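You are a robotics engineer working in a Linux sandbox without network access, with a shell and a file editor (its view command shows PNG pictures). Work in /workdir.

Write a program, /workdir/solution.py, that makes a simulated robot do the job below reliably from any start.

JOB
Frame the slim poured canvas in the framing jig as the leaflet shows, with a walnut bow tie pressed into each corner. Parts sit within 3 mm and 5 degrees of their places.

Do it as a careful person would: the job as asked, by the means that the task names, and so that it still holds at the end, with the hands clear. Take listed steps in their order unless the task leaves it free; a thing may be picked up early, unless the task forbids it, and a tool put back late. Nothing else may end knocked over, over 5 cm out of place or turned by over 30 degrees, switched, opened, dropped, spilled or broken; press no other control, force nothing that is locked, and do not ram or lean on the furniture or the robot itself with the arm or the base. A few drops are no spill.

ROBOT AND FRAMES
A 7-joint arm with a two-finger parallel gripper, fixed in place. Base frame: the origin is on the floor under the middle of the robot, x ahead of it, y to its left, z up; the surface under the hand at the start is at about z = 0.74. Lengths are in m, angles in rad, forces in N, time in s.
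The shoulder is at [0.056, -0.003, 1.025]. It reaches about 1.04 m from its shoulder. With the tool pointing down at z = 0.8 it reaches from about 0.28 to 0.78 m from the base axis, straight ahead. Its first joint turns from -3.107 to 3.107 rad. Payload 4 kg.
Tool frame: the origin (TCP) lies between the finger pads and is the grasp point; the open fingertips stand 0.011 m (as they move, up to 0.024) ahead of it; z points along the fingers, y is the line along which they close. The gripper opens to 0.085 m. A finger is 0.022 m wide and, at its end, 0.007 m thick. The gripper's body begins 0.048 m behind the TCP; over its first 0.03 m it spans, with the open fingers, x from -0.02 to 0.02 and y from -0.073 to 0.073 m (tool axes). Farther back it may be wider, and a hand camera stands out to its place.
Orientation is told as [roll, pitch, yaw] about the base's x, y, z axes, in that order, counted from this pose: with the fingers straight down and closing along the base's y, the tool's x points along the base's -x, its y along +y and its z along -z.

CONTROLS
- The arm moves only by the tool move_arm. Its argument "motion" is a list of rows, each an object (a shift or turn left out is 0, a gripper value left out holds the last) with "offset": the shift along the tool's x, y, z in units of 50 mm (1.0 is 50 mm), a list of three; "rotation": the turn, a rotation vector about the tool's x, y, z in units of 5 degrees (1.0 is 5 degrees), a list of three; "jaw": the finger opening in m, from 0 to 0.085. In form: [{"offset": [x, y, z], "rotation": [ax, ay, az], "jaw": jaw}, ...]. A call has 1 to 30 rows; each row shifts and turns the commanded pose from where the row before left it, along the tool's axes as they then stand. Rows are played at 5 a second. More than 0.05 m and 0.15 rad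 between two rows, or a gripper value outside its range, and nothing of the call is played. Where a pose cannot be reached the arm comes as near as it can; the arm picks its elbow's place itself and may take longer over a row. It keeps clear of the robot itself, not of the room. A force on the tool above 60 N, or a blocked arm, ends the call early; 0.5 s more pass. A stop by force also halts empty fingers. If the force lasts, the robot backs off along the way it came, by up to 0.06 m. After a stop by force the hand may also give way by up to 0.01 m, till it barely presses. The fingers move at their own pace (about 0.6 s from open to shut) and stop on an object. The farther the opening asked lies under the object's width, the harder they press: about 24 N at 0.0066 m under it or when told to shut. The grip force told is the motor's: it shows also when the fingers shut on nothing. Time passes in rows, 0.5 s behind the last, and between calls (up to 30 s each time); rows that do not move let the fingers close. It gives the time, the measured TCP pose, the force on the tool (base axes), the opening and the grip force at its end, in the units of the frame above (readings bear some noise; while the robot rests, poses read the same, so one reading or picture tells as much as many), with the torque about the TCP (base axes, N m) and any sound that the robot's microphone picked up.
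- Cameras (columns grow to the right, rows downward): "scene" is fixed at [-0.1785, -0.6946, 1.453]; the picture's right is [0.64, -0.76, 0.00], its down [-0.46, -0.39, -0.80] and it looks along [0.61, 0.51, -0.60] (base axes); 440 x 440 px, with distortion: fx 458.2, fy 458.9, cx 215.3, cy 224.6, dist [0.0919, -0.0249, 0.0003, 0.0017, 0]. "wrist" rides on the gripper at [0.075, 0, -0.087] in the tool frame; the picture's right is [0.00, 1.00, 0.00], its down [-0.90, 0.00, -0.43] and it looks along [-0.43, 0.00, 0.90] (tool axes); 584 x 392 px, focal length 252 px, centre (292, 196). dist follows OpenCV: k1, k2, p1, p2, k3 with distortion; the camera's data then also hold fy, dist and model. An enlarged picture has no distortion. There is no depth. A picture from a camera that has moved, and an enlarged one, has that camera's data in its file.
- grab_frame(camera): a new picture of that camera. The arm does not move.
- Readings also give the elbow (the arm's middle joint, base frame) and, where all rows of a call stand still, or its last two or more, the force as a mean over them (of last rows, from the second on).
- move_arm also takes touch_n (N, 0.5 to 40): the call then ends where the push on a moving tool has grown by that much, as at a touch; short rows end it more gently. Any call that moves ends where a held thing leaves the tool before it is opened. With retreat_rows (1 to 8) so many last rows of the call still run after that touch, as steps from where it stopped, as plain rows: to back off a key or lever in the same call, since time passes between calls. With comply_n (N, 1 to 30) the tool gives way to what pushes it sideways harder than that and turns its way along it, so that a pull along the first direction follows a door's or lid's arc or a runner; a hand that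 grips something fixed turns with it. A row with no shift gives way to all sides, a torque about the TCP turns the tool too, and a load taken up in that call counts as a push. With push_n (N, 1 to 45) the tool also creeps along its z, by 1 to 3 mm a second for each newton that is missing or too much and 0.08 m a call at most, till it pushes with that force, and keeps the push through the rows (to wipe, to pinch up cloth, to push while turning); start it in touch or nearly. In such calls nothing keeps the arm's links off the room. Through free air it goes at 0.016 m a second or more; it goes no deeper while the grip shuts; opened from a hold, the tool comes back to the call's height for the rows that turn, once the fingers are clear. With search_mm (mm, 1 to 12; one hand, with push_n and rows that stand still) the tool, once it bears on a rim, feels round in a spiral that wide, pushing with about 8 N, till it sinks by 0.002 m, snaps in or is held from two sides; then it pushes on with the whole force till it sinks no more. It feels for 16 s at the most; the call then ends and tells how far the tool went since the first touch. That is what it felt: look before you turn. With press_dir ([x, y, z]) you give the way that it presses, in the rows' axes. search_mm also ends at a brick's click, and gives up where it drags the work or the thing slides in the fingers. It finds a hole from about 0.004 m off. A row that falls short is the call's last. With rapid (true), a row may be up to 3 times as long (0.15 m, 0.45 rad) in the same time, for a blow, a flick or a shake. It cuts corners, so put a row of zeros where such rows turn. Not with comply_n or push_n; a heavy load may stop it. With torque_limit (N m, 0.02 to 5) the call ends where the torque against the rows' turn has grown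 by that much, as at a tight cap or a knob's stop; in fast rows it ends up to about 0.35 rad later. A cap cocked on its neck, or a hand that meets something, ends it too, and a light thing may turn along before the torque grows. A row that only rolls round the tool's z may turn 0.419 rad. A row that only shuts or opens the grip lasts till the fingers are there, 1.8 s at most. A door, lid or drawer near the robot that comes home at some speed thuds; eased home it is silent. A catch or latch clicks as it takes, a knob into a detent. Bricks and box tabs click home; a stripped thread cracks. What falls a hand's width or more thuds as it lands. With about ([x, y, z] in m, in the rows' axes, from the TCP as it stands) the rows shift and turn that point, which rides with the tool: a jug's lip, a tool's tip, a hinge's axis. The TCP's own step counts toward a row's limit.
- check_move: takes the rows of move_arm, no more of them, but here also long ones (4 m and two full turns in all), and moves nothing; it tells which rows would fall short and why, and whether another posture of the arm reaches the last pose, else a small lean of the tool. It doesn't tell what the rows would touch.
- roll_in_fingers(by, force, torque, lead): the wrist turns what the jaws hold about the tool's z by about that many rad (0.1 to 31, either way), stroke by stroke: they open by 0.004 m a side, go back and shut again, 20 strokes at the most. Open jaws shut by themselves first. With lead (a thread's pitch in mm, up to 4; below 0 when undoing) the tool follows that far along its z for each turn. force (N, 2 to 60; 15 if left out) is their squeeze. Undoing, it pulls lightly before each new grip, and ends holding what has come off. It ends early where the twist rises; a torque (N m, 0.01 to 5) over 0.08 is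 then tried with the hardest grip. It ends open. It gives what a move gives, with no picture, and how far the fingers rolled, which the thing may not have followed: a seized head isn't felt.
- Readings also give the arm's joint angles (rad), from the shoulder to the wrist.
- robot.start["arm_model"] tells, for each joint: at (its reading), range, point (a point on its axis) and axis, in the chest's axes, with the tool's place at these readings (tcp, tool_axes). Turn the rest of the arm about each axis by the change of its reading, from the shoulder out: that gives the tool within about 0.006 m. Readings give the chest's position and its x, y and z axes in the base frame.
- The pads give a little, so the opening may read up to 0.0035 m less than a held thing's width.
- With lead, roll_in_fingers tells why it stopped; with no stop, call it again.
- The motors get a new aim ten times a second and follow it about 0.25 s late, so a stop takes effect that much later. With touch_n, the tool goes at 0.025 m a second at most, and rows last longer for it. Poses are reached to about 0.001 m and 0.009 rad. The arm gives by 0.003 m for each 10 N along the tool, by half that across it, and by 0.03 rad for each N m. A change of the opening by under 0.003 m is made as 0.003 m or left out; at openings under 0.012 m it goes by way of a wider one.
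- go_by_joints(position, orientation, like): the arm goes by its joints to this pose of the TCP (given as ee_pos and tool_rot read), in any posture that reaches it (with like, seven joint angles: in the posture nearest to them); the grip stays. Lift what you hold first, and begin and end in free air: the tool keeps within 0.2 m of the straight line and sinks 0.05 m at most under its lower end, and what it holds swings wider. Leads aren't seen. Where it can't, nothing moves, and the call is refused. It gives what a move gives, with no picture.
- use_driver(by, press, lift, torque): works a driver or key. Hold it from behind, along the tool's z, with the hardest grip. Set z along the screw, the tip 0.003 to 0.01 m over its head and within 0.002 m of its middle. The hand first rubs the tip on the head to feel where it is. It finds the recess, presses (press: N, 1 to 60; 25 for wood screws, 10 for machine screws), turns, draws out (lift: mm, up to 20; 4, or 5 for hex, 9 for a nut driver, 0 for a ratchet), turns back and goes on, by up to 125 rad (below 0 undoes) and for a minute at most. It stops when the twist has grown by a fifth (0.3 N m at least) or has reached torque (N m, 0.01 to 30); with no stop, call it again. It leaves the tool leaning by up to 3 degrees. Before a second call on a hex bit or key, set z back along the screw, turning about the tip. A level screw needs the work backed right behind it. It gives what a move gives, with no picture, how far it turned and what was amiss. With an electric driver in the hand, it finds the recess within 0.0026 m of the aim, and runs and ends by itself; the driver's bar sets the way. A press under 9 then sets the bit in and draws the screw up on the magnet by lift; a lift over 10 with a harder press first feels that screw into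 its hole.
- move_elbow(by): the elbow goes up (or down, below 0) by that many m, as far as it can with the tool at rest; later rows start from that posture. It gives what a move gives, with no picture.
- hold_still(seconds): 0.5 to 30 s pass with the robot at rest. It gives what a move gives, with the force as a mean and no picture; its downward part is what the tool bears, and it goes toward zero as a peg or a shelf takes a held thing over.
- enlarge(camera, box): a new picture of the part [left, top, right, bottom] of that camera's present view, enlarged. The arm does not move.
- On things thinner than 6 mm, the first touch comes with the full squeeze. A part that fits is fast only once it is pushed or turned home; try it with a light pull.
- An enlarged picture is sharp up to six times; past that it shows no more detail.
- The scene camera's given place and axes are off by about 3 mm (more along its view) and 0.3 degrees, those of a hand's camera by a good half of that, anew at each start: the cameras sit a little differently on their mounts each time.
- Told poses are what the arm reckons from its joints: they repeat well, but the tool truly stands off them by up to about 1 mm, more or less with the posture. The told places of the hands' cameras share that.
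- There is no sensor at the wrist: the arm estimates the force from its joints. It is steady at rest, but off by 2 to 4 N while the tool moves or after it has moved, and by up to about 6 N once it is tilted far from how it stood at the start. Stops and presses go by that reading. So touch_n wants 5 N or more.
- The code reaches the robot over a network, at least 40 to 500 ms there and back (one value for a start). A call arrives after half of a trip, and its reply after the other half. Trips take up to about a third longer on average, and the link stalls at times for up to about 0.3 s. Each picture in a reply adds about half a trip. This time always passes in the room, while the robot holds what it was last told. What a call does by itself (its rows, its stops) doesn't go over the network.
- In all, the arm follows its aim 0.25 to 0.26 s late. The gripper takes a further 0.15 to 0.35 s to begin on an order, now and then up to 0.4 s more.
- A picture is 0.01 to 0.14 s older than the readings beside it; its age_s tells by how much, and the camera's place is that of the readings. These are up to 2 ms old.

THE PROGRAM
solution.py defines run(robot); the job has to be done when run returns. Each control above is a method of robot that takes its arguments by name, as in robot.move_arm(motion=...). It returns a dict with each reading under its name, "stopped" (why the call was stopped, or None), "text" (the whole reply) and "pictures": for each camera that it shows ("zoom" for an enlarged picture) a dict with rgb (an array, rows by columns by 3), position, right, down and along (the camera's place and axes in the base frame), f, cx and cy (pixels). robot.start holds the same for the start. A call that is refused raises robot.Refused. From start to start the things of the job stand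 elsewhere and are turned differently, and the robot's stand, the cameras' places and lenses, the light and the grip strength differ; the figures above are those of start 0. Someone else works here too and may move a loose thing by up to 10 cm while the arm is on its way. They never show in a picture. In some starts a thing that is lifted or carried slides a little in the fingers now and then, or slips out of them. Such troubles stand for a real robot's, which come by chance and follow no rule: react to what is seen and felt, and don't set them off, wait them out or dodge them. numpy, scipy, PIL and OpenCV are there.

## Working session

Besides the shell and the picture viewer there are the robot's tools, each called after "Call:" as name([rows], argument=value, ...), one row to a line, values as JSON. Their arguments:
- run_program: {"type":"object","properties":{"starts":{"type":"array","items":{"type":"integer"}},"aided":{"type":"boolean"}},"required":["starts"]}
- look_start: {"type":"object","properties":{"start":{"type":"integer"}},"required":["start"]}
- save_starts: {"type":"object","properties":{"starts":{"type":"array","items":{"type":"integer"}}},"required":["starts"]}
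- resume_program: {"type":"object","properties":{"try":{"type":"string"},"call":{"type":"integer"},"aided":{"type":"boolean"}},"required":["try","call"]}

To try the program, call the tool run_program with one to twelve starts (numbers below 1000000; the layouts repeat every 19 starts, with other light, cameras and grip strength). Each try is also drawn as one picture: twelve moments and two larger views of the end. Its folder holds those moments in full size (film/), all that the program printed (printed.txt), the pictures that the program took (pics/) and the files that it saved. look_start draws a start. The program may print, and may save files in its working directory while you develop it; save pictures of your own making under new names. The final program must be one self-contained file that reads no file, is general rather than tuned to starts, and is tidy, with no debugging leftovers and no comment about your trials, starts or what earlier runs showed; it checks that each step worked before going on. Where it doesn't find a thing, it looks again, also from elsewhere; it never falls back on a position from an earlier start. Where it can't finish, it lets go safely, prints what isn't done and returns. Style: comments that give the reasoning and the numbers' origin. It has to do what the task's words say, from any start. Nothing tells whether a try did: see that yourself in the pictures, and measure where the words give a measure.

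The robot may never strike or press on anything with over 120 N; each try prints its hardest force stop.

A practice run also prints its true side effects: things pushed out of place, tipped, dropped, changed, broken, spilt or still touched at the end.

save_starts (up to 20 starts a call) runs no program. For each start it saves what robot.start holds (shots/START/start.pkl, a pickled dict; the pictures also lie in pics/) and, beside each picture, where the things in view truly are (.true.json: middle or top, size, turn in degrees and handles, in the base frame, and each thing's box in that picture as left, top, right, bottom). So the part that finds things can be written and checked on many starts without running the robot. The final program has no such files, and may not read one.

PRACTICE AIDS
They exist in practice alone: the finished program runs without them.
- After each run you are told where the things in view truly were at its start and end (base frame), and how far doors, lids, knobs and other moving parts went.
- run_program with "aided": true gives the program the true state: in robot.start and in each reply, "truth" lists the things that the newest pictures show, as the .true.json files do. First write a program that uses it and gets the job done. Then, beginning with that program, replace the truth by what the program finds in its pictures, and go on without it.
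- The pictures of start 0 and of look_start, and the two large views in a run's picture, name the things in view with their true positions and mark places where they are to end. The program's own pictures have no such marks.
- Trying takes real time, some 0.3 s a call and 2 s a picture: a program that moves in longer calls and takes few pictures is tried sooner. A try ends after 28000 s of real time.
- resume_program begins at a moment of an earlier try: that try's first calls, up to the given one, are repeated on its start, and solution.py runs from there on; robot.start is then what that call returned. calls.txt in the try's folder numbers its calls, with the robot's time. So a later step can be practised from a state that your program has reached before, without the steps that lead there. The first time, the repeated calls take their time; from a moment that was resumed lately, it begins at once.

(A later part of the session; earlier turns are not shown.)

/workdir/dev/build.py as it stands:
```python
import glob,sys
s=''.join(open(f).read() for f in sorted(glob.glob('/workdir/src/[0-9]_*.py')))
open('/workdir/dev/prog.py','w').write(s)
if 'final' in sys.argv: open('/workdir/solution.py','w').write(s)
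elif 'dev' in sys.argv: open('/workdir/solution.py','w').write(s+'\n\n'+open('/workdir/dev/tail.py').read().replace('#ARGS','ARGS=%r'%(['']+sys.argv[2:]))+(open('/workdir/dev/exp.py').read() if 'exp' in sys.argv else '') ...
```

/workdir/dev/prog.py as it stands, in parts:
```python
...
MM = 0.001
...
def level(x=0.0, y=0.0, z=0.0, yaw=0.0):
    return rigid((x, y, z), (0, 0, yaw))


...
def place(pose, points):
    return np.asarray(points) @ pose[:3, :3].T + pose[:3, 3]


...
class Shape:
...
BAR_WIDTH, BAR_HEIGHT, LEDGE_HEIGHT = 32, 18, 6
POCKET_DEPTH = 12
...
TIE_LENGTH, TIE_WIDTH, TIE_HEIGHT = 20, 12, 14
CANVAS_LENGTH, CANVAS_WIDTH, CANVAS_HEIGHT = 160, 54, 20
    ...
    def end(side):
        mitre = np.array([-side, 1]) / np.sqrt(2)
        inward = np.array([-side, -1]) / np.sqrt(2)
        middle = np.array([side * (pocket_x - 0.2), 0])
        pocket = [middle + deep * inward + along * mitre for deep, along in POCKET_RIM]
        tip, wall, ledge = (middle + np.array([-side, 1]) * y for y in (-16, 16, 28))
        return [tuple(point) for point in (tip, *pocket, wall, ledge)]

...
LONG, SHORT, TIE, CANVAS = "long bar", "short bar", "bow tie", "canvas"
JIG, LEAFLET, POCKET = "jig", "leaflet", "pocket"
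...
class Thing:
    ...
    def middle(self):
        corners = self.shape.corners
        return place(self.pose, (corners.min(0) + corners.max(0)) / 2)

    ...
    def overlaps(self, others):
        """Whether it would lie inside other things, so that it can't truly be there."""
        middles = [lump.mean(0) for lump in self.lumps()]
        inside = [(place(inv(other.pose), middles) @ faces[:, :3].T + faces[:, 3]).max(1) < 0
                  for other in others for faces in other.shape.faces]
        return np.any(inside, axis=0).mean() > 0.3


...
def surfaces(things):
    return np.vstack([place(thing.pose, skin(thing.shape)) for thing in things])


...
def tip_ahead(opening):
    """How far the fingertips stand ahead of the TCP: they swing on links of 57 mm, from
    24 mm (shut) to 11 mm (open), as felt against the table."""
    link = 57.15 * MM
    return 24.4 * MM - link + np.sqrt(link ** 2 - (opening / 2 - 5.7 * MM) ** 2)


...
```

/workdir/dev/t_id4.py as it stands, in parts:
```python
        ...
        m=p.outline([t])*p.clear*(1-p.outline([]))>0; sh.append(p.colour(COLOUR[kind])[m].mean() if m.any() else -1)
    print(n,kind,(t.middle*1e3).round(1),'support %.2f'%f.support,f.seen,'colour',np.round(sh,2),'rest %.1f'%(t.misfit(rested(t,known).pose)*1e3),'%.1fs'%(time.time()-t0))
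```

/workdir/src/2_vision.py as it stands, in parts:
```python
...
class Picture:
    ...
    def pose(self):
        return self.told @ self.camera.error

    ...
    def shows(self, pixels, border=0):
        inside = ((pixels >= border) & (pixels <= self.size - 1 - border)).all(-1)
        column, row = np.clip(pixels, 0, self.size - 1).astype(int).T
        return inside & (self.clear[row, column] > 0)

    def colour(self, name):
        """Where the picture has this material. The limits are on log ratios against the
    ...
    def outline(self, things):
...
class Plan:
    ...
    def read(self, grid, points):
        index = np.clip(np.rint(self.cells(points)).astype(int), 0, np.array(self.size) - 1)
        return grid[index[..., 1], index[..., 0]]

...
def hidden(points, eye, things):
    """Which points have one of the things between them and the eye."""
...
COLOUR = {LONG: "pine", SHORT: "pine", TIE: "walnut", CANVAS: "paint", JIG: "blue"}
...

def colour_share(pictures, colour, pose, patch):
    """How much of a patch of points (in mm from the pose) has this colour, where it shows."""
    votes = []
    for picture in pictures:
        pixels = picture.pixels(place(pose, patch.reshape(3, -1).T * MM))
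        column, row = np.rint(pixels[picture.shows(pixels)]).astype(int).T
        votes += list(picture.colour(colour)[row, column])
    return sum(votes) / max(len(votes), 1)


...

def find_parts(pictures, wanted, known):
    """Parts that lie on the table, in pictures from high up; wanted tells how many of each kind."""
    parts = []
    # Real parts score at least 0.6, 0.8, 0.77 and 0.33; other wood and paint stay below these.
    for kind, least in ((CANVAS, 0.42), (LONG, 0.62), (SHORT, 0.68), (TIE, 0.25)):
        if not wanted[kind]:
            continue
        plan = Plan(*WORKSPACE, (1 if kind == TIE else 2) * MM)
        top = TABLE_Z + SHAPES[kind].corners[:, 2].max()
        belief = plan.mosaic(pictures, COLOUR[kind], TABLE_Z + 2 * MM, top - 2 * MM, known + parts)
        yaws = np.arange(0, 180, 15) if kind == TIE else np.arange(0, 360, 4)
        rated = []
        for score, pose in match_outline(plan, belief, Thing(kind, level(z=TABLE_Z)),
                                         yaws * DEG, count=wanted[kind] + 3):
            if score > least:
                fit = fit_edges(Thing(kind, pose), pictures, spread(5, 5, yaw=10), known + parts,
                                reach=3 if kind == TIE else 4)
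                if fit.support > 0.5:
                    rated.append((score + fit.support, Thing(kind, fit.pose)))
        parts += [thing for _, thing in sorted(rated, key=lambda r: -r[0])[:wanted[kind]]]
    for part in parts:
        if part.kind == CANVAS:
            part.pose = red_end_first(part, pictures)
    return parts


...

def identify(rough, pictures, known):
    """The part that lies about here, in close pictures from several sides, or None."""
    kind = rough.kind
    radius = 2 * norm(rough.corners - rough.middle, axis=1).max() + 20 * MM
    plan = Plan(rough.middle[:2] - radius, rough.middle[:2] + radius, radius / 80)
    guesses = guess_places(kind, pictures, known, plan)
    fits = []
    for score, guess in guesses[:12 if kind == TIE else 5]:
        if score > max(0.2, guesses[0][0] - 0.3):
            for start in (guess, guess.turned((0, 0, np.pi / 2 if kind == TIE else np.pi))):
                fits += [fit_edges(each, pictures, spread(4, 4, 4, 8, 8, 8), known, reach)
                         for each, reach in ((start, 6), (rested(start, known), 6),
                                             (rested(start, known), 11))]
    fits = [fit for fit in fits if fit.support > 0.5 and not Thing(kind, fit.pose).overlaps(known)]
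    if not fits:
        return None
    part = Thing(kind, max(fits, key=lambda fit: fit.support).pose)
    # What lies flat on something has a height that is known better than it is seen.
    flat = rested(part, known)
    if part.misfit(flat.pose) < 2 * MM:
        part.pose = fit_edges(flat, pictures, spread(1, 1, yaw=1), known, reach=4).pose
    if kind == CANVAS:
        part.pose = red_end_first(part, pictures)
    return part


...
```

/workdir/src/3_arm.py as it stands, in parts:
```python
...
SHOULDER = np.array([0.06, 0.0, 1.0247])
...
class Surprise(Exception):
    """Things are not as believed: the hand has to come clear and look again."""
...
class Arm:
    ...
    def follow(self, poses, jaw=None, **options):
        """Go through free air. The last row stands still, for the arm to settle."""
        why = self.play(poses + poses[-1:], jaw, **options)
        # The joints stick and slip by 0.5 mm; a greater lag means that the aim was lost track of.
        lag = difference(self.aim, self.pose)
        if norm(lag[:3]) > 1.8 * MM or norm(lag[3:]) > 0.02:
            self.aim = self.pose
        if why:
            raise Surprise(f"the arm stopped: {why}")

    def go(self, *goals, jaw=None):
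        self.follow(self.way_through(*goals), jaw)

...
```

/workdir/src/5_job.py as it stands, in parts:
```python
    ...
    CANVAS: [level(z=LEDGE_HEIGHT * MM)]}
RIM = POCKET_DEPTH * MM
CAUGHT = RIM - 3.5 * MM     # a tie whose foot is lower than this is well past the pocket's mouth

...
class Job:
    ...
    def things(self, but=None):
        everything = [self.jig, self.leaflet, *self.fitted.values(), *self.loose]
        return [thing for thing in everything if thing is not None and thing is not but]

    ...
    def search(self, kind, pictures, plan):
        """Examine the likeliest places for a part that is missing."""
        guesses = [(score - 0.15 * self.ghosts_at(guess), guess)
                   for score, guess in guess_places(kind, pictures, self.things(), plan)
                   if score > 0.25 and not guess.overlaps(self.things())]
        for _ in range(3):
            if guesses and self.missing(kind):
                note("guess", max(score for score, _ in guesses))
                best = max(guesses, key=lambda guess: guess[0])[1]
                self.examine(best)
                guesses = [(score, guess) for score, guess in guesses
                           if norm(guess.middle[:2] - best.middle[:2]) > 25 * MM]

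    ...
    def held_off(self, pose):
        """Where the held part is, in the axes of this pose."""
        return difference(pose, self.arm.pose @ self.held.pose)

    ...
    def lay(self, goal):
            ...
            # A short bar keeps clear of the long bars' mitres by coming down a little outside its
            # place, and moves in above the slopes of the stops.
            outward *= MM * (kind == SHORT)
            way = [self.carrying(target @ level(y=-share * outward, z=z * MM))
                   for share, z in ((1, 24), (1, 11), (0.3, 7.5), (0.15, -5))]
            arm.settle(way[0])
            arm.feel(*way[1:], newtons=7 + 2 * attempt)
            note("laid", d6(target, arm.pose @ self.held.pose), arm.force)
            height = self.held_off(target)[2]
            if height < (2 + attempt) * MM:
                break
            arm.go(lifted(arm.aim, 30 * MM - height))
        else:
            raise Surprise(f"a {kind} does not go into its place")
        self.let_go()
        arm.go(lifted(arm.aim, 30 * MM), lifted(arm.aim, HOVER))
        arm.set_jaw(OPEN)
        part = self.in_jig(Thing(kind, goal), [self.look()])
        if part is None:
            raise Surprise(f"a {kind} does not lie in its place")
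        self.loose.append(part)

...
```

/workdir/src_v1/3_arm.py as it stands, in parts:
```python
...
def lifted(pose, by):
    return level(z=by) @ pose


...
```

```bash
cd /workdir && python - <<'EOF'
import re
p='src/3_arm.py'; s=open(p).read()
s=s.replace('''        if why:
            raise Surprise(f"the arm stopped: {why}")
''','''        if why or norm(lag[:3]) > 6 * MM or norm(lag[3:]) > 0.05:
            raise Surprise(f"the arm stopped: {why or 'it fell short'}")
''')
open(p,'w').write(s)

p='src/5_job.py'; s=open(p).read()
s=s.replace('''            height = self.held_off(target)[2]
            if height < (2 + attempt) * MM:
                break
            arm.go(lifted(arm.aim, 30 * MM - height))
''','''            height = self.held_off(target)[2]
            # With a deep grip on the canvas the fingertips land on the frame before it is down.
            tips = arm.pose[2, 3] - tip_ahead(arm.opening) - self.jig.pose[2, 3]
            if height < (2 + attempt) * MM or (kind == CANVAS and tips < (BAR_HEIGHT + 1) * MM):
                break
            arm.go(lifted(arm.aim, 30 * MM - height))
''')
s=s.replace('''                   if score > 0.25 and not guess.overlaps(self.things())]
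''','''                   if score > 0.25 and not guess.overlaps(self.things())
                   and norm(guess.middle[:2] - SHOULDER[:2]) < GRASP_REACH]
''')
s=s.replace('''RIM = POCKET_DEPTH * MM
''','''GRASP_REACH = 0.92          # from the shoulder's axis, with the hand leaning out by 45 degrees
RIM = POCKET_DEPTH * MM
''')
open(p,'w').write(s)

p='src/2_vision.py'; s=open(p).read()
s=s.replace('''    fits = [fit for fit in fits if fit.support > 0.5 and not Thing(kind, fit.pose).overlaps(known)]
    if not fits:
        return None
    part = Thing(kind, max(fits, key=lambda fit: fit.support).pose)
''','''    parts = (Thing(kind, fit.pose) for fit in sorted(fits, key=lambda fit: -fit.support)
             if fit.support > 0.5)
    part = next((part for part in parts
                 if not part.overlaps(known) and has_its_colour(part, pictures, known)), None)
    if part is None:
        return None
''')
s=s.replace('''def identify(rough, pictures, known):''','''def has_its_colour(part, pictures, known):
    """Whether the part's outline is filled with its colour, in every picture that shows it.
    Real parts fill nine tenths; a drawing of one can't do so from all sides."""
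    for picture in pictures:
        before = [thing for thing in known if thing.kind == LEAFLET]
        shown = picture.outline([part]) * picture.clear * (1 - picture.outline(before)) > 0
        if shown.sum() > 50 and picture.colour(COLOUR[part.kind])[shown].mean() < 0.6:
            return False
    return True


def identify(rough, pictures, known):''')
open(p,'w').write(s)
EOF
python dev/build.py; python dev/t_id4.py 018_start5 019_start7 021_start6 020_start4 2>&1 | tail -40
```

```text
274 bow tie [ 606.3 -289.4  746. ] support 0.73 523 colour [0.93 0.95 0.94] rest 0.0 5.2s
400 canvas [698.3 153.2 750. ] support 0.90 434 colour [0.96 0.96 0.95] rest 0.0 4.6s
356 canvas [615.7  48.8 774.5] support 0.94 374 colour [0.97 0.98 0.99] rest 4.9 4.6s
399 bow tie [0.51372 0.1722  0.747  ] none
432 bow tie [0.51744 0.15647 0.762  ] none
438 bow tie [0.52344 0.13097 0.78   ] none
438 bow tie [ 0.9   -0.774  0.747] none
443 bow tie [ 0.874 -0.76   0.765] none
450 bow tie [0.514 0.174 0.75 ] none
517 bow tie [0.51894 0.15647 0.762  ] none
523 bow tie [0.52644 0.13247 0.777  ] none
523 bow tie [ 0.876 -0.798  0.747] none
528 bow tie [ 0.852 -0.786  0.765] none
533 bow tie [ 0.852 -0.748  0.777] none
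551 bow tie [ 0.46825 -0.03231  0.747  ] none
584 bow tie [515.9 167.5 750.1] support 0.63 548 colour [0.91 0.9  0.9 ] rest 3.6 12.9s
632 bow tie [0.51444 0.17297 0.75   ] none
```

```bash
cd /workdir && python - <<'EOF'
p='src/2_vision.py'; s=open(p).read()
a=s.index('def has_its_colour'); b=s.index('def identify(')
s=s[:a]+s[b:]
a=s.index('def colour_share'); b=s.index('def find_parts(')
s=s[:a]+'''def colour_share(pictures, colour, points, things=()):
    """The share of the points that have this colour, where the things leave them to be seen."""
    votes = []
    for picture in pictures:
        pixels = picture.pixels(points[~hidden(points, picture.pose[:3, 3], things)])
        column, row = np.rint(pixels[picture.shows(pixels)]).astype(int).T
        votes += list(picture.colour(colour)[row, column])
    return sum(votes) / max(len(votes), 1)


def red_end_first(canvas, pictures):
    """The canvas's pose, turned about if need be so that its x points to the red end."""
    patch = np.mgrid[45:76:3, -20:21:4, CANVAS_HEIGHT:CANVAS_HEIGHT + 1].reshape(3, -1).T * MM
    return max((canvas.pose, canvas.pose @ level(yaw=np.pi)),
               key=lambda pose: colour_share(pictures, "red", place(pose, patch)))


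def shows_tie(pictures, pose):
    """Whether a tie fills the pocket. An empty one shows pine all over; walnut may shine."""
    patch = np.mgrid[-8:9, -2:3, TIE_HEIGHT:TIE_HEIGHT + 1].reshape(3, -1).T * MM
    return colour_share(pictures, "pine", place(pose, patch)) < 0.5


'''+s[b:]
s=s.replace('''    part = next((part for part in parts
                 if not part.overlaps(known) and has_its_colour(part, pictures, known)), None)
''','''    # Real parts show their colour on four fifths of their surface or more.
    part = next((part for part in parts if not part.overlaps(known) and colour_share(
        pictures, COLOUR[kind], surfaces([part]), [part, *known]) > 0.55), None)
''')
open(p,'w').write(s)
p='src/5_job.py'; s=open(p).read()
import re
s=re.sub(r' *note\("tie share".*\n','',s)
open(p,'w').write(s)
p='dev/t_id4.py'; s=open(p).read()
s=s.replace("'colour',np.round(sh,2)","'colour',np.round(sh,2),round(colour_share(pics,COLOUR[kind],surfaces([t]),[t,*known]),2)")
open(p,'w').write(s)
EOF
python dev/build.py; python dev/t_id4.py 018_start5 019_start7 021_start6 020_start4 2>&1 | grep -v none; python dev/build.py dev
```

```text
274 bow tie [ 606.3 -289.4  746. ] support 0.73 523 colour [0.93 0.95 0.94] 0.83 rest 0.0 5.9s
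400 canvas [698.3 153.2 750. ] support 0.90 434 colour [0.96 0.96 0.95] 0.96 rest 0.0 5.1s
356 canvas [615.7  48.8 774.5] support 0.94 374 colour [0.97 0.98 0.99] 0.98 rest 4.9 4.1s
584 bow tie [515.9 167.5 750.1] support 0.63 548 colour [0.91 0.9  0.9 ] 0.68 rest 3.6 14.4s
```

```bash
cd /workdir && sed -i 's/on four fifths of their surface or more/on two thirds of their surface or more/' src/2_vision.py && python dev/build.py dev
```

```text
(no output)
```

Call:
run_program(starts=[3,8,9,10,11,13])

```text
start 3: the program ran to its end; ended at 1840 s after 1080 calls; force stops 0; side effects: none; picture: runs/022_start3/film.png
truly, at the start (base frame, m): long frame bar middle [0.378, 0.082, 0.749], turned 178.0 degrees; short frame bar middle [0.412, -0.274, 0.749], turned -36.0 degrees; long frame bar middle [0.555, 0.159, 0.749], turned -91.0 degrees; short frame bar middle [0.419, -0.442, 0.749], turned -104.0 degrees; walnut bow tie middle [0.62, -0.671, 0.747], turned -102.0 degrees; walnut bow tie middle [0.565, -0.359, 0.747], turned -133.0 degrees; walnut bow tie middle [0.673, -0.162, 0.747], turned 120.0 degrees; walnut bow tie middle [0.601, -0.41, 0.747], turned 66.0 degrees; slim poured canvas middle [0.68, 0.086, 0.75], turned 89.0 degrees
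truly, at the end (base frame, m): long frame bar middle [0.504, -0.18, 0.761], turned -90.0 degrees; short frame bar middle [0.545, -0.274, 0.761], turned 0.0 degrees; long frame bar middle [0.585, -0.181, 0.761], turned 90.0 degrees; short frame bar middle [0.545, -0.087, 0.761], turned 180.0 degrees; walnut bow tie middle [0.627, -0.692, 0.747], turned -141.0 degrees; walnut bow tie middle [0.591, -0.081, 0.765], turned -45.0 degrees; walnut bow tie middle [0.591, -0.28, 0.765], turned 44.0 degrees; walnut bow tie middle [0.499, -0.081, 0.765], turned 45.0 degrees; slim poured canvas middle [0.68, 0.086, 0.75], turned 89.0 degrees; frame leaflet middle [0.845, -0.243, 0.873], turned -81.0 degrees
Not fitted: 1 x bow tie, 1 x canvas.
On the way: a short bar does not go into its place; a bow tie is not where it was; the fingers missed a bow tie; the hand can't get at a bow tie; the fingers met something
calls 1080 cpu 208 surprises 25

start 8: the program ran to its end; ended at 368 s after 253 calls; force stops 0; side effects: none; picture: runs/022_start8/film.png
truly, at the start (base frame, m): long frame bar middle [0.38, 0.109, 0.749], turned -112.0 degrees; short frame bar middle [0.363, -0.18, 0.749], turned 51.0 degrees; long frame bar middle [0.597, 0.216, 0.749], turned -102.0 degrees; short frame bar middle [0.406, -0.537, 0.749], turned -96.0 degrees; walnut bow tie middle [0.566, -0.385, 0.747], turned 102.0 degrees; walnut bow tie middle [0.732, -0.431, 0.747], turned -174.0 degrees; walnut bow tie middle [0.537, -0.308, 0.747], turned -1.0 degrees; walnut bow tie middle [0.62, -0.428, 0.747], turned -15.0 degrees; slim poured canvas middle [0.741, 0.217, 0.75], turned -70.0 degrees
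truly, at the end (base frame, m): long frame bar middle [0.505, -0.08, 0.761], turned -90.0 degrees; short frame bar middle [0.546, -0.173, 0.761], turned 0.0 degrees; long frame bar middle [0.585, -0.08, 0.761], turned 90.0 degrees; short frame bar middle [0.545, 0.013, 0.761], turned -180.0 degrees; walnut bow tie middle [0.499, 0.019, 0.765], turned 45.0 degrees; walnut bow tie middle [0.5, -0.179, 0.765], turned -44.0 degrees; walnut bow tie middle [0.591, 0.019, 0.765], turned -45.0 degrees; walnut bow tie middle [0.592, -0.179, 0.765], turned -135.0 degrees; slim poured canvas middle [0.545, -0.08, 0.768], turned -90.0 degrees; frame leaflet middle [0.82, -0.142, 0.873], turned -84.0 degrees
The canvas is framed.
calls 253 cpu 30 surprises 0

start 9: the program ran to its end; ended at 604 s after 369 calls; force stops 0; side effects: none; picture: runs/022_start9/film.png
truly, at the start (base frame, m): long frame bar middle [0.381, 0.184, 0.749], turned 97.0 degrees; short frame bar middle [0.754, -0.449, 0.749], turned 101.0 degrees; long frame bar middle [0.567, 0.266, 0.749], turned 61.0 degrees; short frame bar middle [0.487, -0.274, 0.749], turned -134.0 degrees; walnut bow tie middle [0.414, -0.045, 0.747], turned -96.0 degrees; walnut bow tie middle [0.73, -0.211, 0.747], turned 2.0 degrees; walnut bow tie middle [0.373, -0.051, 0.747], turned 168.0 degrees; walnut bow tie middle [0.582, -0.427, 0.747], turned -79.0 degrees; slim poured canvas middle [0.768, 0.23, 0.75], turned -15.0 degrees; frame leaflet middle [0.896, -0.053, 0.873], turned -86.0 degrees
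truly, at the end (base frame, m): long frame bar middle [0.635, -0.03, 0.761], turned 90.0 degrees; short frame bar middle [0.596, -0.123, 0.761], turned 0.0 degrees; long frame bar middle [0.555, -0.029, 0.761], turned -90.0 degrees; short frame bar middle [0.595, 0.063, 0.761], turned 180.0 degrees; walnut bow tie middle [0.642, -0.129, 0.765], turned -135.0 degrees; walnut bow tie middle [0.549, -0.128, 0.765], turned 135.0 degrees; walnut bow tie middle [0.641, 0.07, 0.765], turned -44.0 degrees; walnut bow tie middle [0.549, 0.069, 0.765], turned -135.0 degrees; slim poured canvas middle [0.595, -0.029, 0.768], turned -90.0 degrees; frame leaflet middle [0.896, -0.053, 0.873], turned -86.0 degrees
The canvas is framed.
On the way: a part has slipped from the fingers
calls 369 cpu 53 surprises 2

start 10: the program ran to its end; ended at 428 s after 267 calls; force stops 0; side effects: none; picture: runs/022_start10/film.png
truly, at the start (base frame, m): long frame bar middle [0.371, 0.034, 0.749], turned -68.0 degrees; short frame bar middle [0.48, -0.046, 0.749], turned 89.0 degrees; long frame bar middle [0.538, 0.253, 0.749], turned -73.0 degrees; short frame bar middle [0.351, -0.22, 0.749], turned 170.0 degrees; walnut bow tie middle [0.563, -0.327, 0.747], turned -98.0 degrees; walnut bow tie middle [0.711, -0.404, 0.747], turned 97.0 degrees; walnut bow tie middle [0.546, -0.376, 0.747], turned 169.0 degrees; walnut bow tie middle [0.407, -0.592, 0.747], turned 16.0 degrees; slim poured canvas middle [0.789, 0.235, 0.75], turned -5.0 degrees; comb tine middle [0.616, -0.626, 0.773], turned -90.0 degrees; comb tine middle [0.615, -0.666, 0.773], turned -90.0 degrees; tine holder middle [0.615, -0.665, 0.754], turned -92.0 degrees; comb tine middle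 [0.613, -0.706, 0.773], turned -90.0 degrees
truly, at the end (base frame, m): long frame bar middle [0.555, -0.13, 0.761], turned -90.0 degrees; short frame bar middle [0.595, -0.223, 0.761], turned 0.0 degrees; long frame bar middle [0.635, -0.129, 0.761], turned 90.0 degrees; short frame bar middle [0.596, -0.037, 0.761], turned -180.0 degrees; walnut bow tie middle [0.549, -0.03, 0.765], turned -135.0 degrees; walnut bow tie middle [0.549, -0.229, 0.765], turned 135.0 degrees; walnut bow tie middle [0.641, -0.03, 0.765], turned -46.0 degrees; walnut bow tie middle [0.642, -0.228, 0.765], turned 45.0 degrees; slim poured canvas middle [0.596, -0.13, 0.768], turned -90.0 degrees; frame leaflet middle [0.816, -0.081, 0.873], turned -92.0 degrees
The canvas is framed.
calls 267 cpu 30 surprises 0

start 11: the program ran to its end; ended at 391 s after 262 calls; force stops 0; side effects: none; picture: runs/022_start11/film.png
truly, at the start (base frame, m): long frame bar middle [0.491, 0.166, 0.749], turned -95.0 degrees; short frame bar middle [0.675, -0.257, 0.749], turned 175.0 degrees; long frame bar middle [0.66, 0.221, 0.749], turned -101.0 degrees; short frame bar middle [0.726, -0.506, 0.749], turned -95.0 degrees; walnut bow tie middle [0.539, -0.266, 0.747], turned 20.0 degrees; walnut bow tie middle [0.356, -0.461, 0.747], turned -81.0 degrees; walnut bow tie middle [0.585, -0.482, 0.747], turned 34.0 degrees; walnut bow tie middle [0.508, -0.405, 0.747], turned -22.0 degrees; slim poured canvas middle [0.814, 0.247, 0.75], turned 27.0 degrees; comb tine middle [0.616, -0.576, 0.773], turned -90.0 degrees
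truly, at the end (base frame, m): long frame bar middle [0.555, -0.08, 0.761], turned -90.0 degrees; short frame bar middle [0.595, 0.013, 0.761], turned 180.0 degrees; long frame bar middle [0.635, -0.08, 0.761], turned 90.0 degrees; short frame bar middle [0.595, -0.173, 0.761], turned 0.0 degrees; walnut bow tie middle [0.549, 0.019, 0.765], turned 45.0 degrees; walnut bow tie middle [0.641, -0.179, 0.765], turned -136.0 degrees; walnut bow tie middle [0.549, -0.178, 0.765], turned 135.0 degrees; walnut bow tie middle [0.641, 0.02, 0.765], turned 135.0 degrees; slim poured canvas middle [0.597, -0.08, 0.768], turned -89.0 degrees; frame leaflet middle [0.883, -0.101, 0.873], turned -84.0 degrees
The canvas is framed.
calls 262 cpu 28 surprises 0

start 13: the program ran to its end; ended at 590 s after 377 calls; force stops 0; side effects: none; picture: runs/022_start13/film.png
truly, at the start (base frame, m): long frame bar middle [0.372, 0.071, 0.749], turned 171.0 degrees; short frame bar middle [0.423, -0.337, 0.749], turned -15.0 degrees; long frame bar middle [0.353, -0.118, 0.749], turned -91.0 degrees; short frame bar middle [0.704, -0.539, 0.749], turned -140.0 degrees; walnut bow tie middle [0.561, -0.347, 0.747], turned -4.0 degrees; walnut bow tie middle [0.391, -0.475, 0.747], turned -114.0 degrees; walnut bow tie middle [0.53, -0.395, 0.747], turned 112.0 degrees; walnut bow tie middle [0.508, -0.653, 0.747], turned -128.0 degrees; slim poured canvas middle [0.583, 0.236, 0.75], turned -99.0 degrees; frame leaflet middle [0.78, -0.147, 0.873], turned -84.0 degrees
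truly, at the end (base frame, m): long frame bar middle [0.505, -0.18, 0.761], turned -90.0 degrees; short frame bar middle [0.546, -0.087, 0.761], turned 180.0 degrees; long frame bar middle [0.585, -0.18, 0.761], turned 90.0 degrees; short frame bar middle [0.545, -0.273, 0.761], turned 0.0 degrees; walnut bow tie middle [0.591, -0.279, 0.765], turned 46.0 degrees; walnut bow tie middle [0.591, -0.081, 0.765], turned 135.0 degrees; walnut bow tie middle [0.5, -0.081, 0.765], turned 46.0 degrees; walnut bow tie middle [0.499, -0.279, 0.765], turned -45.0 degrees; slim poured canvas middle [0.545, -0.18, 0.768], turned -90.0 degrees; frame leaflet middle [0.78, -0.147, 0.873], turned -84.0 degrees
The canvas is framed.
On the way: the fingers met something; a part has slipped from the fingers
calls 377 cpu 51 surprises 3
```

```bash
cd /workdir && cut -c1-170 runs/022_start3/notes.txt | head -230
```

```text
27 calib [0.29 -1.44 -1.08 -1.99 0.09 -0.42] [544.65 -178.97] 89.72
27 survey 15992 c[0.681 0.088] l[0.376 0.084] l[0.553 0.16 ] s[ 0.421 -0.44 ] s[ 0.412 -0.271] b[ 0.619 -0.668] b[ 0.566 -0.356] b[ 0.601 -0.407] b[0.784 0.622]
27 MOVE long bar 1 [376.01 84.35 749.00] -> [498.65 -178.74] skew 0.00 lean 0.00 cost 0.00
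29 look long bar 0.99 316 [-0.22 2.33 -0.11]
32 look long bar 0.99 245 [0.05 -0.04 0.01]
33 grip 32.10 [0.18 0.64 0.66 0.17 -0.11 -0.11]
37 held 1.00 187 [-0.05 -0.44 -0.03 -0.08 0.08 -0.23]
42 laid [-0.86 0.62 -0.08 0.15 0.20 -0.09] [2.60 0.20 -1.60]
46 in jig long bar 0.96 1.00 227 [-1.06 0.47 0.30 0.37 0.29 -0.00]
46 MOVE long bar 0 [553.37 160.14 749.00] -> [590.65 -179.19] skew 0.00 lean 0.00 cost 0.00
48 look long bar 1.00 318 [0.90 1.48 -0.53]
51 look long bar 1.00 245 [-0.01 -0.03 -0.04]
52 grip 32.10 [1.31 -0.94 -0.14 0.11 -0.00 -0.23]
55 held 1.00 187 [-0.69 0.32 0.24 -0.10 -0.18 -0.15]
58 laid [0.24 0.57 0.40 0.19 -0.30 0.11] [1.50 0.50 -0.60]
62 in jig long bar 0.90 1.00 228 [0.34 -0.06 0.34 0.50 -0.29 0.03]
62 MOVE short bar 0 [421.19 -439.92 749.00] -> [545.14 -79.97] skew 0.00 lean 0.00 cost 0.00
64 look short bar 0.99 329 [1.02 -0.77 0.16]
67 look short bar 1.00 325 [0.22 -0.35 -0.02]
68 grip 32.10 [0.40 0.43 -0.74 0.23 0.11 0.06]
71 held 0.97 154 [-1.08 0.51 0.38 -0.01 0.16 -0.21]
75 laid [1.05 -2.48 17.57 -0.01 -0.19 0.12] [1.70 -1.20 0.20]
78 held 0.97 153 [0.10 0.02 0.15 0.03 -0.70 0.04]
83 laid [-0.35 -1.11 17.44 0.14 0.03 0.07] [2.20 -0.80 -1.70]
86 held 0.98 154 [0.33 -0.01 0.33 0.04 -1.82 -0.06]
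90 laid [-0.09 -3.49 17.20 -0.17 0.22 0.02] [2.70 0.90 -2.00]
93 held 0.98 159 [0.35 0.02 0.45 0.10 -1.93 -0.07]
96 laid [-0.10 -0.82 16.39 0.32 -0.63 -0.52] [2.20 1.00 -1.10]
97 SURPRISE a short bar does not go into its place
100 down [-2.65 1.44 0.54]
122 survey 18028 c[0.679 0.088] s[0.54  0.018] s[ 0.412 -0.271] b[ 0.619 -0.669] b[ 0.602 -0.407] b[ 0.566 -0.356] b[0.817 0.642]
128 in jig long bar 0.95 0.92 558 [-1.28 -0.01 -0.14 -1.05 0.23 -0.07]
128 in jig long bar 0.95 1.00 586 [0.39 -0.43 -0.07 0.46 -0.29 0.07]
128 MOVE short bar 0 [539.79 17.52 749.00] -> [545.14 -79.97] skew 0.00 lean 0.00 cost 0.00
130 look short bar 1.00 331 [-0.92 2.52 0.17]
133 look short bar 1.00 325 [-0.35 0.21 -0.03]
134 grip 32.10 [-0.58 0.59 -0.24 -0.23 -0.00 0.02]
137 held 0.98 155 [-0.56 0.51 0.14 -0.09 -0.16 -0.21]
142 laid [0.17 -1.34 18.05 0.14 -0.04 0.15] [1.70 -2.00 -0.20]
145 held 0.98 154 [-0.02 -0.01 0.07 -0.05 -0.09 0.02]
148 laid [0.01 -1.22 17.11 0.26 -0.42 0.38] [0.90 0.60 -0.10]
151 held 0.99 156 [0.11 -0.01 0.19 0.01 -0.86 -0.03]
155 laid [-0.55 -0.91 17.82 0.15 -0.31 -0.30] [1.70 -0.10 -3.60]
158 held 0.98 161 [0.41 -0.00 0.57 0.12 -2.66 -0.14]
163 laid [-1.43 -0.85 16.69 -0.15 0.01 -0.20] [2.10 -0.30 -1.20]
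164 SURPRISE a short bar does not go into its place
167 down [-1.21 0.32 2.49]
189 survey 15716 c[0.679 0.088] s[0.538 0.018] s[ 0.412 -0.271] b[0.757 0.596] b[ 0.565 -0.356] b[ 0.673 -0.161] b[ 0.6   -0.408]
195 in jig long bar 0.94 0.93 567 [-1.20 0.09 0.10 -0.95 0.18 -0.07]
195 in jig long bar 0.94 1.00 627 [0.40 -0.46 0.21 0.27 -0.18 0.11]
195 MOVE short bar 0 [538.24 18.15 749.00] -> [545.14 -79.97] skew 0.00 lean 0.00 cost 0.00
197 look short bar 0.98 331 [-0.95 2.56 0.15]
200 look short bar 1.00 327 [-0.19 0.38 -0.03]
201 grip 32.10 [-0.39 0.41 0.86 -0.29 -0.23 -0.05]
204 held 0.98 155 [-0.39 0.51 -0.04 -0.11 -0.24 -0.16]
209 laid [-0.20 -2.69 17.17 0.06 -0.24 0.01] [1.00 0.40 -1.90]
212 held 0.99 157 [0.18 -0.03 0.49 0.03 -1.84 -0.13]
215 laid [-0.18 -1.94 17.60 0.32 -0.25 0.20] [-0.30 -0.30 -1.00]
218 held 0.99 158 [0.11 0.00 0.09 0.04 -0.62 0.07]
223 laid [-0.19 -0.35 0.62 0.07 0.23 -0.15] [0.40 2.50 -0.70]
227 in jig short bar 0.85 0.90 130 [0.81 -0.02 0.11 0.24 -0.03 -0.01]
227 MOVE short bar 1 [411.98 -271.02 749.00] -> [544.17 -277.97] skew 0.00 lean 0.00 cost 0.00
229 look short bar 0.99 332 [1.24 -2.68 -0.07]
232 look short bar 0.99 325 [0.18 -0.15 0.00]
233 grip 32.10 [-0.49 -0.12 1.36 0.29 0.00 0.11]
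236 held 0.96 155 [0.58 -0.45 -0.03 0.04 0.21 -0.06]
240 laid [0.48 0.05 0.08 0.15 -0.07 -0.21] [0.70 -1.80 -1.10]
244 in jig short bar 0.81 0.95 131 [-0.33 -0.12 0.12 0.10 -0.12 -0.21]
244 MOVE bow tie 2 [672.69 -160.61 747.00] -> [590.16 -278.19] skew 0.00 lean 0.00 cost 0.00
246  halves 1.00 [0.27 0.62] 1.00 [-0.07 -0.45]
248  halves 1.00 [-0.95 -0.14] 1.00 [-0.93 -0.03]
250  halves 1.00 [-0.18 0.81] 1.00 [-1.79 0.87]
252  halves 0.97 [0.76 0.03] 1.00 [0.62 0.29]
254 look bow tie 0.85 363 [-1.33 -0.29 -9.12]
257 look bow tie 0.77 455 [-0.23 -0.18 0.05]
258 grip 20.10 [-0.47 -0.23 -0.66 -0.12 0.40 0.23]
261 held 0.60 262 [-0.47 -0.28 0.00 0.50 -0.01 -0.03]
261  halves 0.99 [0.66 -0.90] 0.99 [-0.98 -0.81]
265   peck 0.30 [-0.06 0.33] -5.89 [2.60 -0.30 -0.30]
269   press 25 -0.12 [-6.20 4.30 17.80]
272 MOVE bow tie 1 [600.48 -407.58 747.00] -> [499.14 -79.74] skew 0.00 lean 0.00 cost 0.00
274  halves 1.00 [0.46 1.48] 0.88 [0.22 0.27]
276  halves 1.00 [-2.03 -0.52] 1.00 [-1.99 -0.36]
278  halves 0.85 [0.96 -1.06] 1.00 [0.70 -0.64]
278 shift ('short bar', 0) [0.47 0.41 -0.00]
280 look short bar 0.94 277 [1.03 1.09 0.01]
283 look short bar 0.90 261 [-0.85 -0.02 -0.09]
284 grip 32.10 [-0.45 -0.34 -0.34 0.23 0.29 0.13]
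289  halves 1.00 [0.21 0.70] 1.00 [-0.14 -0.24]
291  halves 1.00 [-1.07 -0.47] 1.00 [-1.61 -0.88]
293  halves 1.00 [1.33 -0.13] 1.00 [1.33 -0.33]
295 look bow tie 0.86 337 [-1.74 -1.82 -0.38]
298 look bow tie 0.78 451 [-0.15 -0.44 -0.04]
299 grip 20.10 [-1.40 0.28 -0.56 -0.00 0.11 0.33]
302 held 0.62 261 [-0.50 -0.24 -0.00 0.42 0.07 0.12]
302  halves 1.00 [-1.90 -0.55] 1.00 [-2.46 -0.93]
307   peck 0.30 [-0.14 -0.09] -5.50 [2.00 0.50 0.70]
311   press 25 -0.42 [-5.80 -0.20 22.00]
314 MOVE bow tie 0 [564.67 -356.23 747.00] -> [591.14 -80.20] skew 0.00 lean 0.00 cost 0.66
316  halves 1.00 [-0.23 1.58] 0.95 [-0.44 0.57]
318  halves 0.96 [1.38 -1.11] 1.00 [1.07 -1.16]
320 look bow tie 0.86 337 [-1.20 -1.71 0.70]
323 look bow tie 0.79 452 [-0.10 -0.63 -0.09]
324 grip 20.10 [-1.03 0.17 -0.36 0.23 0.11 0.05]
327 held 0.62 248 [-0.48 -0.28 -0.00 0.18 -0.02 -0.25]
327  halves 1.00 [-0.30 0.76] 1.00 [-0.44 -0.23]
329   peck 0.30 [-0.37 0.48] -0.19 [1.60 0.50 1.10]
335   peck 0.90 [-0.44 0.55] -0.19 [1.70 0.00 -0.80]
341   peck -0.30 [0.06 -0.23] -6.99 [-0.50 1.50 -1.60]
345   press 25 -0.52 [-4.60 1.90 19.90]
348 MOVE bow tie None [756.95 596.39 747.00] -> [582.47 395.04] skew 0.00 lean 45.00 cost 2.25
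350 look bow tie 0.12 358 [-5.52 -2.78 -16.59]
356 examine bow tie [756.95 596.39 747.00] nothing
356 SURPRISE a bow tie is not where it was
377 survey 17740 c[0.681 0.088] b[ 0.62  -0.669]
383 MOVE bow tie None [619.57 -668.83 747.00] -> [524.36 -461.95] skew 15.00 lean 45.00 cost 5.32
385 look bow tie 1.00 310 [-2.97 -0.38 -1.12]
388 look bow tie 0.93 446 [-0.59 0.56 -0.01]
389 grip 0.00 [-1.20 -0.88 -0.31 -0.09 -0.08 -0.20]
389 SURPRISE the fingers missed a bow tie
411 survey 18516 c[0.679 0.088] b[ 0.621 -0.673]
417 SURPRISE the hand can't get at a bow tie
438 survey 15690 c[0.679 0.085] b[ 0.621 -0.675]
444 SURPRISE the hand can't get at a bow tie
465 survey 17864 c[0.68  0.088] b[ 0.62  -0.673]
471 SURPRISE the hand can't get at a bow tie
492 survey 14768 c[0.679 0.086] b[ 0.621 -0.675]
498 SURPRISE the hand can't get at a bow tie
519 survey 13925 c[0.678 0.087]
525 guess 0.67
531 examine bow tie [744.00 586.00 759.00] nothing
531 guess 0.48
538 examine bow tie [608.00 -662.00 768.00] [621.72 -674.26 747.00] [-0.00 -0.00 1.00] 54.49
544 SURPRISE the hand can't get at a bow tie
565 survey 17689 c[0.68  0.087] b[ 0.621 -0.673]
571 SURPRISE the hand can't get at a bow tie
592 survey 16544 c[0.679 0.086] b[ 0.62  -0.675]
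598 SURPRISE the hand can't get at a bow tie
619 survey 16622 c[0.678 0.088]
625 guess 0.58
631 examine bow tie [734.00 568.00 777.00] nothing
631 guess 0.51
638 examine bow tie [624.00 -672.00 750.00] [621.78 -674.57 747.00] [-0.00 -0.00 1.00] 54.09
644 SURPRISE the hand can't get at a bow tie
665 survey 19043 c[0.681 0.088] b[ 0.621 -0.673]
671 SURPRISE the hand can't get at a bow tie
692 survey 14629 c[0.679 0.086] b[ 0.62  -0.676]
698 MOVE bow tie None [620.16 -675.55 747.00] -> [490.22 -493.90] skew 45.00 lean 45.00 cost 8.94
700 look bow tie 0.99 331 [0.35 -0.23 7.72]
702 SURPRISE the fingers met something
724 survey 15425 c[0.678 0.087] b[ 0.622 -0.675]
730 MOVE bow tie None [622.43 -674.82 747.00] -> [491.38 -492.89] skew 45.00 lean 45.00 cost 7.99
732 look bow tie 0.64 382 [0.74 1.73 6.94]
734 SURPRISE the fingers met something
756 survey 14639 c[0.679 0.086] b[ 0.621 -0.676]
762 MOVE bow tie None [620.97 -675.56 747.00] -> [490.45 -493.70] skew 45.00 lean 45.00 cost 7.38
765 look bow tie 0.60 386 [2.39 1.13 6.81]
768 look bow tie 0.35 410 [1.28 2.24 5.22]
775 examine bow tie [621.78 -673.04 747.00] [621.77 -674.67 747.00] [-0.00 -0.00 1.00] 54.05
775 MOVE bow tie None [621.77 -674.67 747.00] -> [490.00 -494.09] skew 45.00 lean 45.00 cost 7.75
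778 look bow tie 0.49 387 [0.99 1.39 -0.40]
781 look bow tie 0.34 411 [2.66 2.77 6.68]
788 examine bow tie [621.23 -673.06 747.00] [622.01 -674.46 747.00] [0.00 -0.00 1.00] 53.99
788 MOVE bow tie None [622.01 -674.46 747.00] -> [490.19 -493.92] skew 45.00 lean 45.00 cost 7.62
791 look bow tie 0.65 383 [0.24 0.61 -0.27]
794 look bow tie 0.35 413 [2.45 3.00 5.58]
801 examine bow tie [621.66 -673.90 747.00] [621.71 -674.61 747.00] [0.00 -0.00 1.00] 53.87
801 MOVE bow tie None [621.71 -674.61 747.00] -> [490.03 -494.07] skew 45.00 lean 45.00 cost 7.67
803 look bow tie 0.98 332 [-1.28 0.33 -0.14]
806 look bow tie 0.97 454 [-0.69 0.05 0.03]
807 grip 0.00 [0.76 -0.85 -0.05 -0.08 0.09 0.19]
807 SURPRISE the fingers missed a bow tie
829 survey 19000 c[0.678 0.088] b[ 0.624 -0.681]
835 MOVE bow tie None [624.15 -680.69 747.00] -> [489.98 -494.11] skew 45.00 lean 45.00 cost 7.41
837 look bow tie 0.53 383 [0.33 -1.13 -0.08]
843 examine bow tie [624.15 -680.69 747.00] [625.17 -682.99 747.00] [-0.00 -0.00 1.00] 46.95
843 MOVE bow tie None [625.17 -682.99 747.00] -> [523.00 -463.31] skew 45.00 lean 45.00 cost 7.34
845 look bow tie 0.99 332 [-1.10 0.31 -0.41]
848 look bow tie 0.97 457 [-0.64 -0.20 0.01]
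849 grip 0.00 [-0.93 0.47 -0.18 -0.04 0.03 0.04]
849 SURPRISE the fingers missed a bow tie
871 survey 16399 c[0.678 0.087] b[ 0.628 -0.692]
877 SURPRISE the hand can't get at a bow tie
898 survey 15128 c[0.679 0.085] b[ 0.627 -0.692]
904 SURPRISE the hand can't get at a bow tie
925 survey 18259 c[0.679 0.088] b[ 0.626 -0.689]
931 SURPRISE the hand can't get at a bow tie
952 survey 16392 c[0.68  0.085] b[ 0.627 -0.692]
958 SURPRISE the hand can't get at a bow tie
979 survey 17273 c[0.681 0.088] b[ 0.627 -0.689]
985 SURPRISE the hand can't get at a bow tie
1006 survey 14829 c[0.679 0.086] b[ 0.627 -0.693]
1012 SURPRISE the hand can't get at a bow tie
1033 survey 13813 c[0.678 0.087]
1039 guess 0.68
1045 examine bow tie [628.00 -692.00 750.00] [627.70 -691.20 747.00] [0.00 -0.00 1.00] 38.57
1051 SURPRISE the hand can't get at a bow tie
1072 survey 15352 c[0.679 0.085] b[ 0.627 -0.692]
1078 SURPRISE the hand can't get at a bow tie
```

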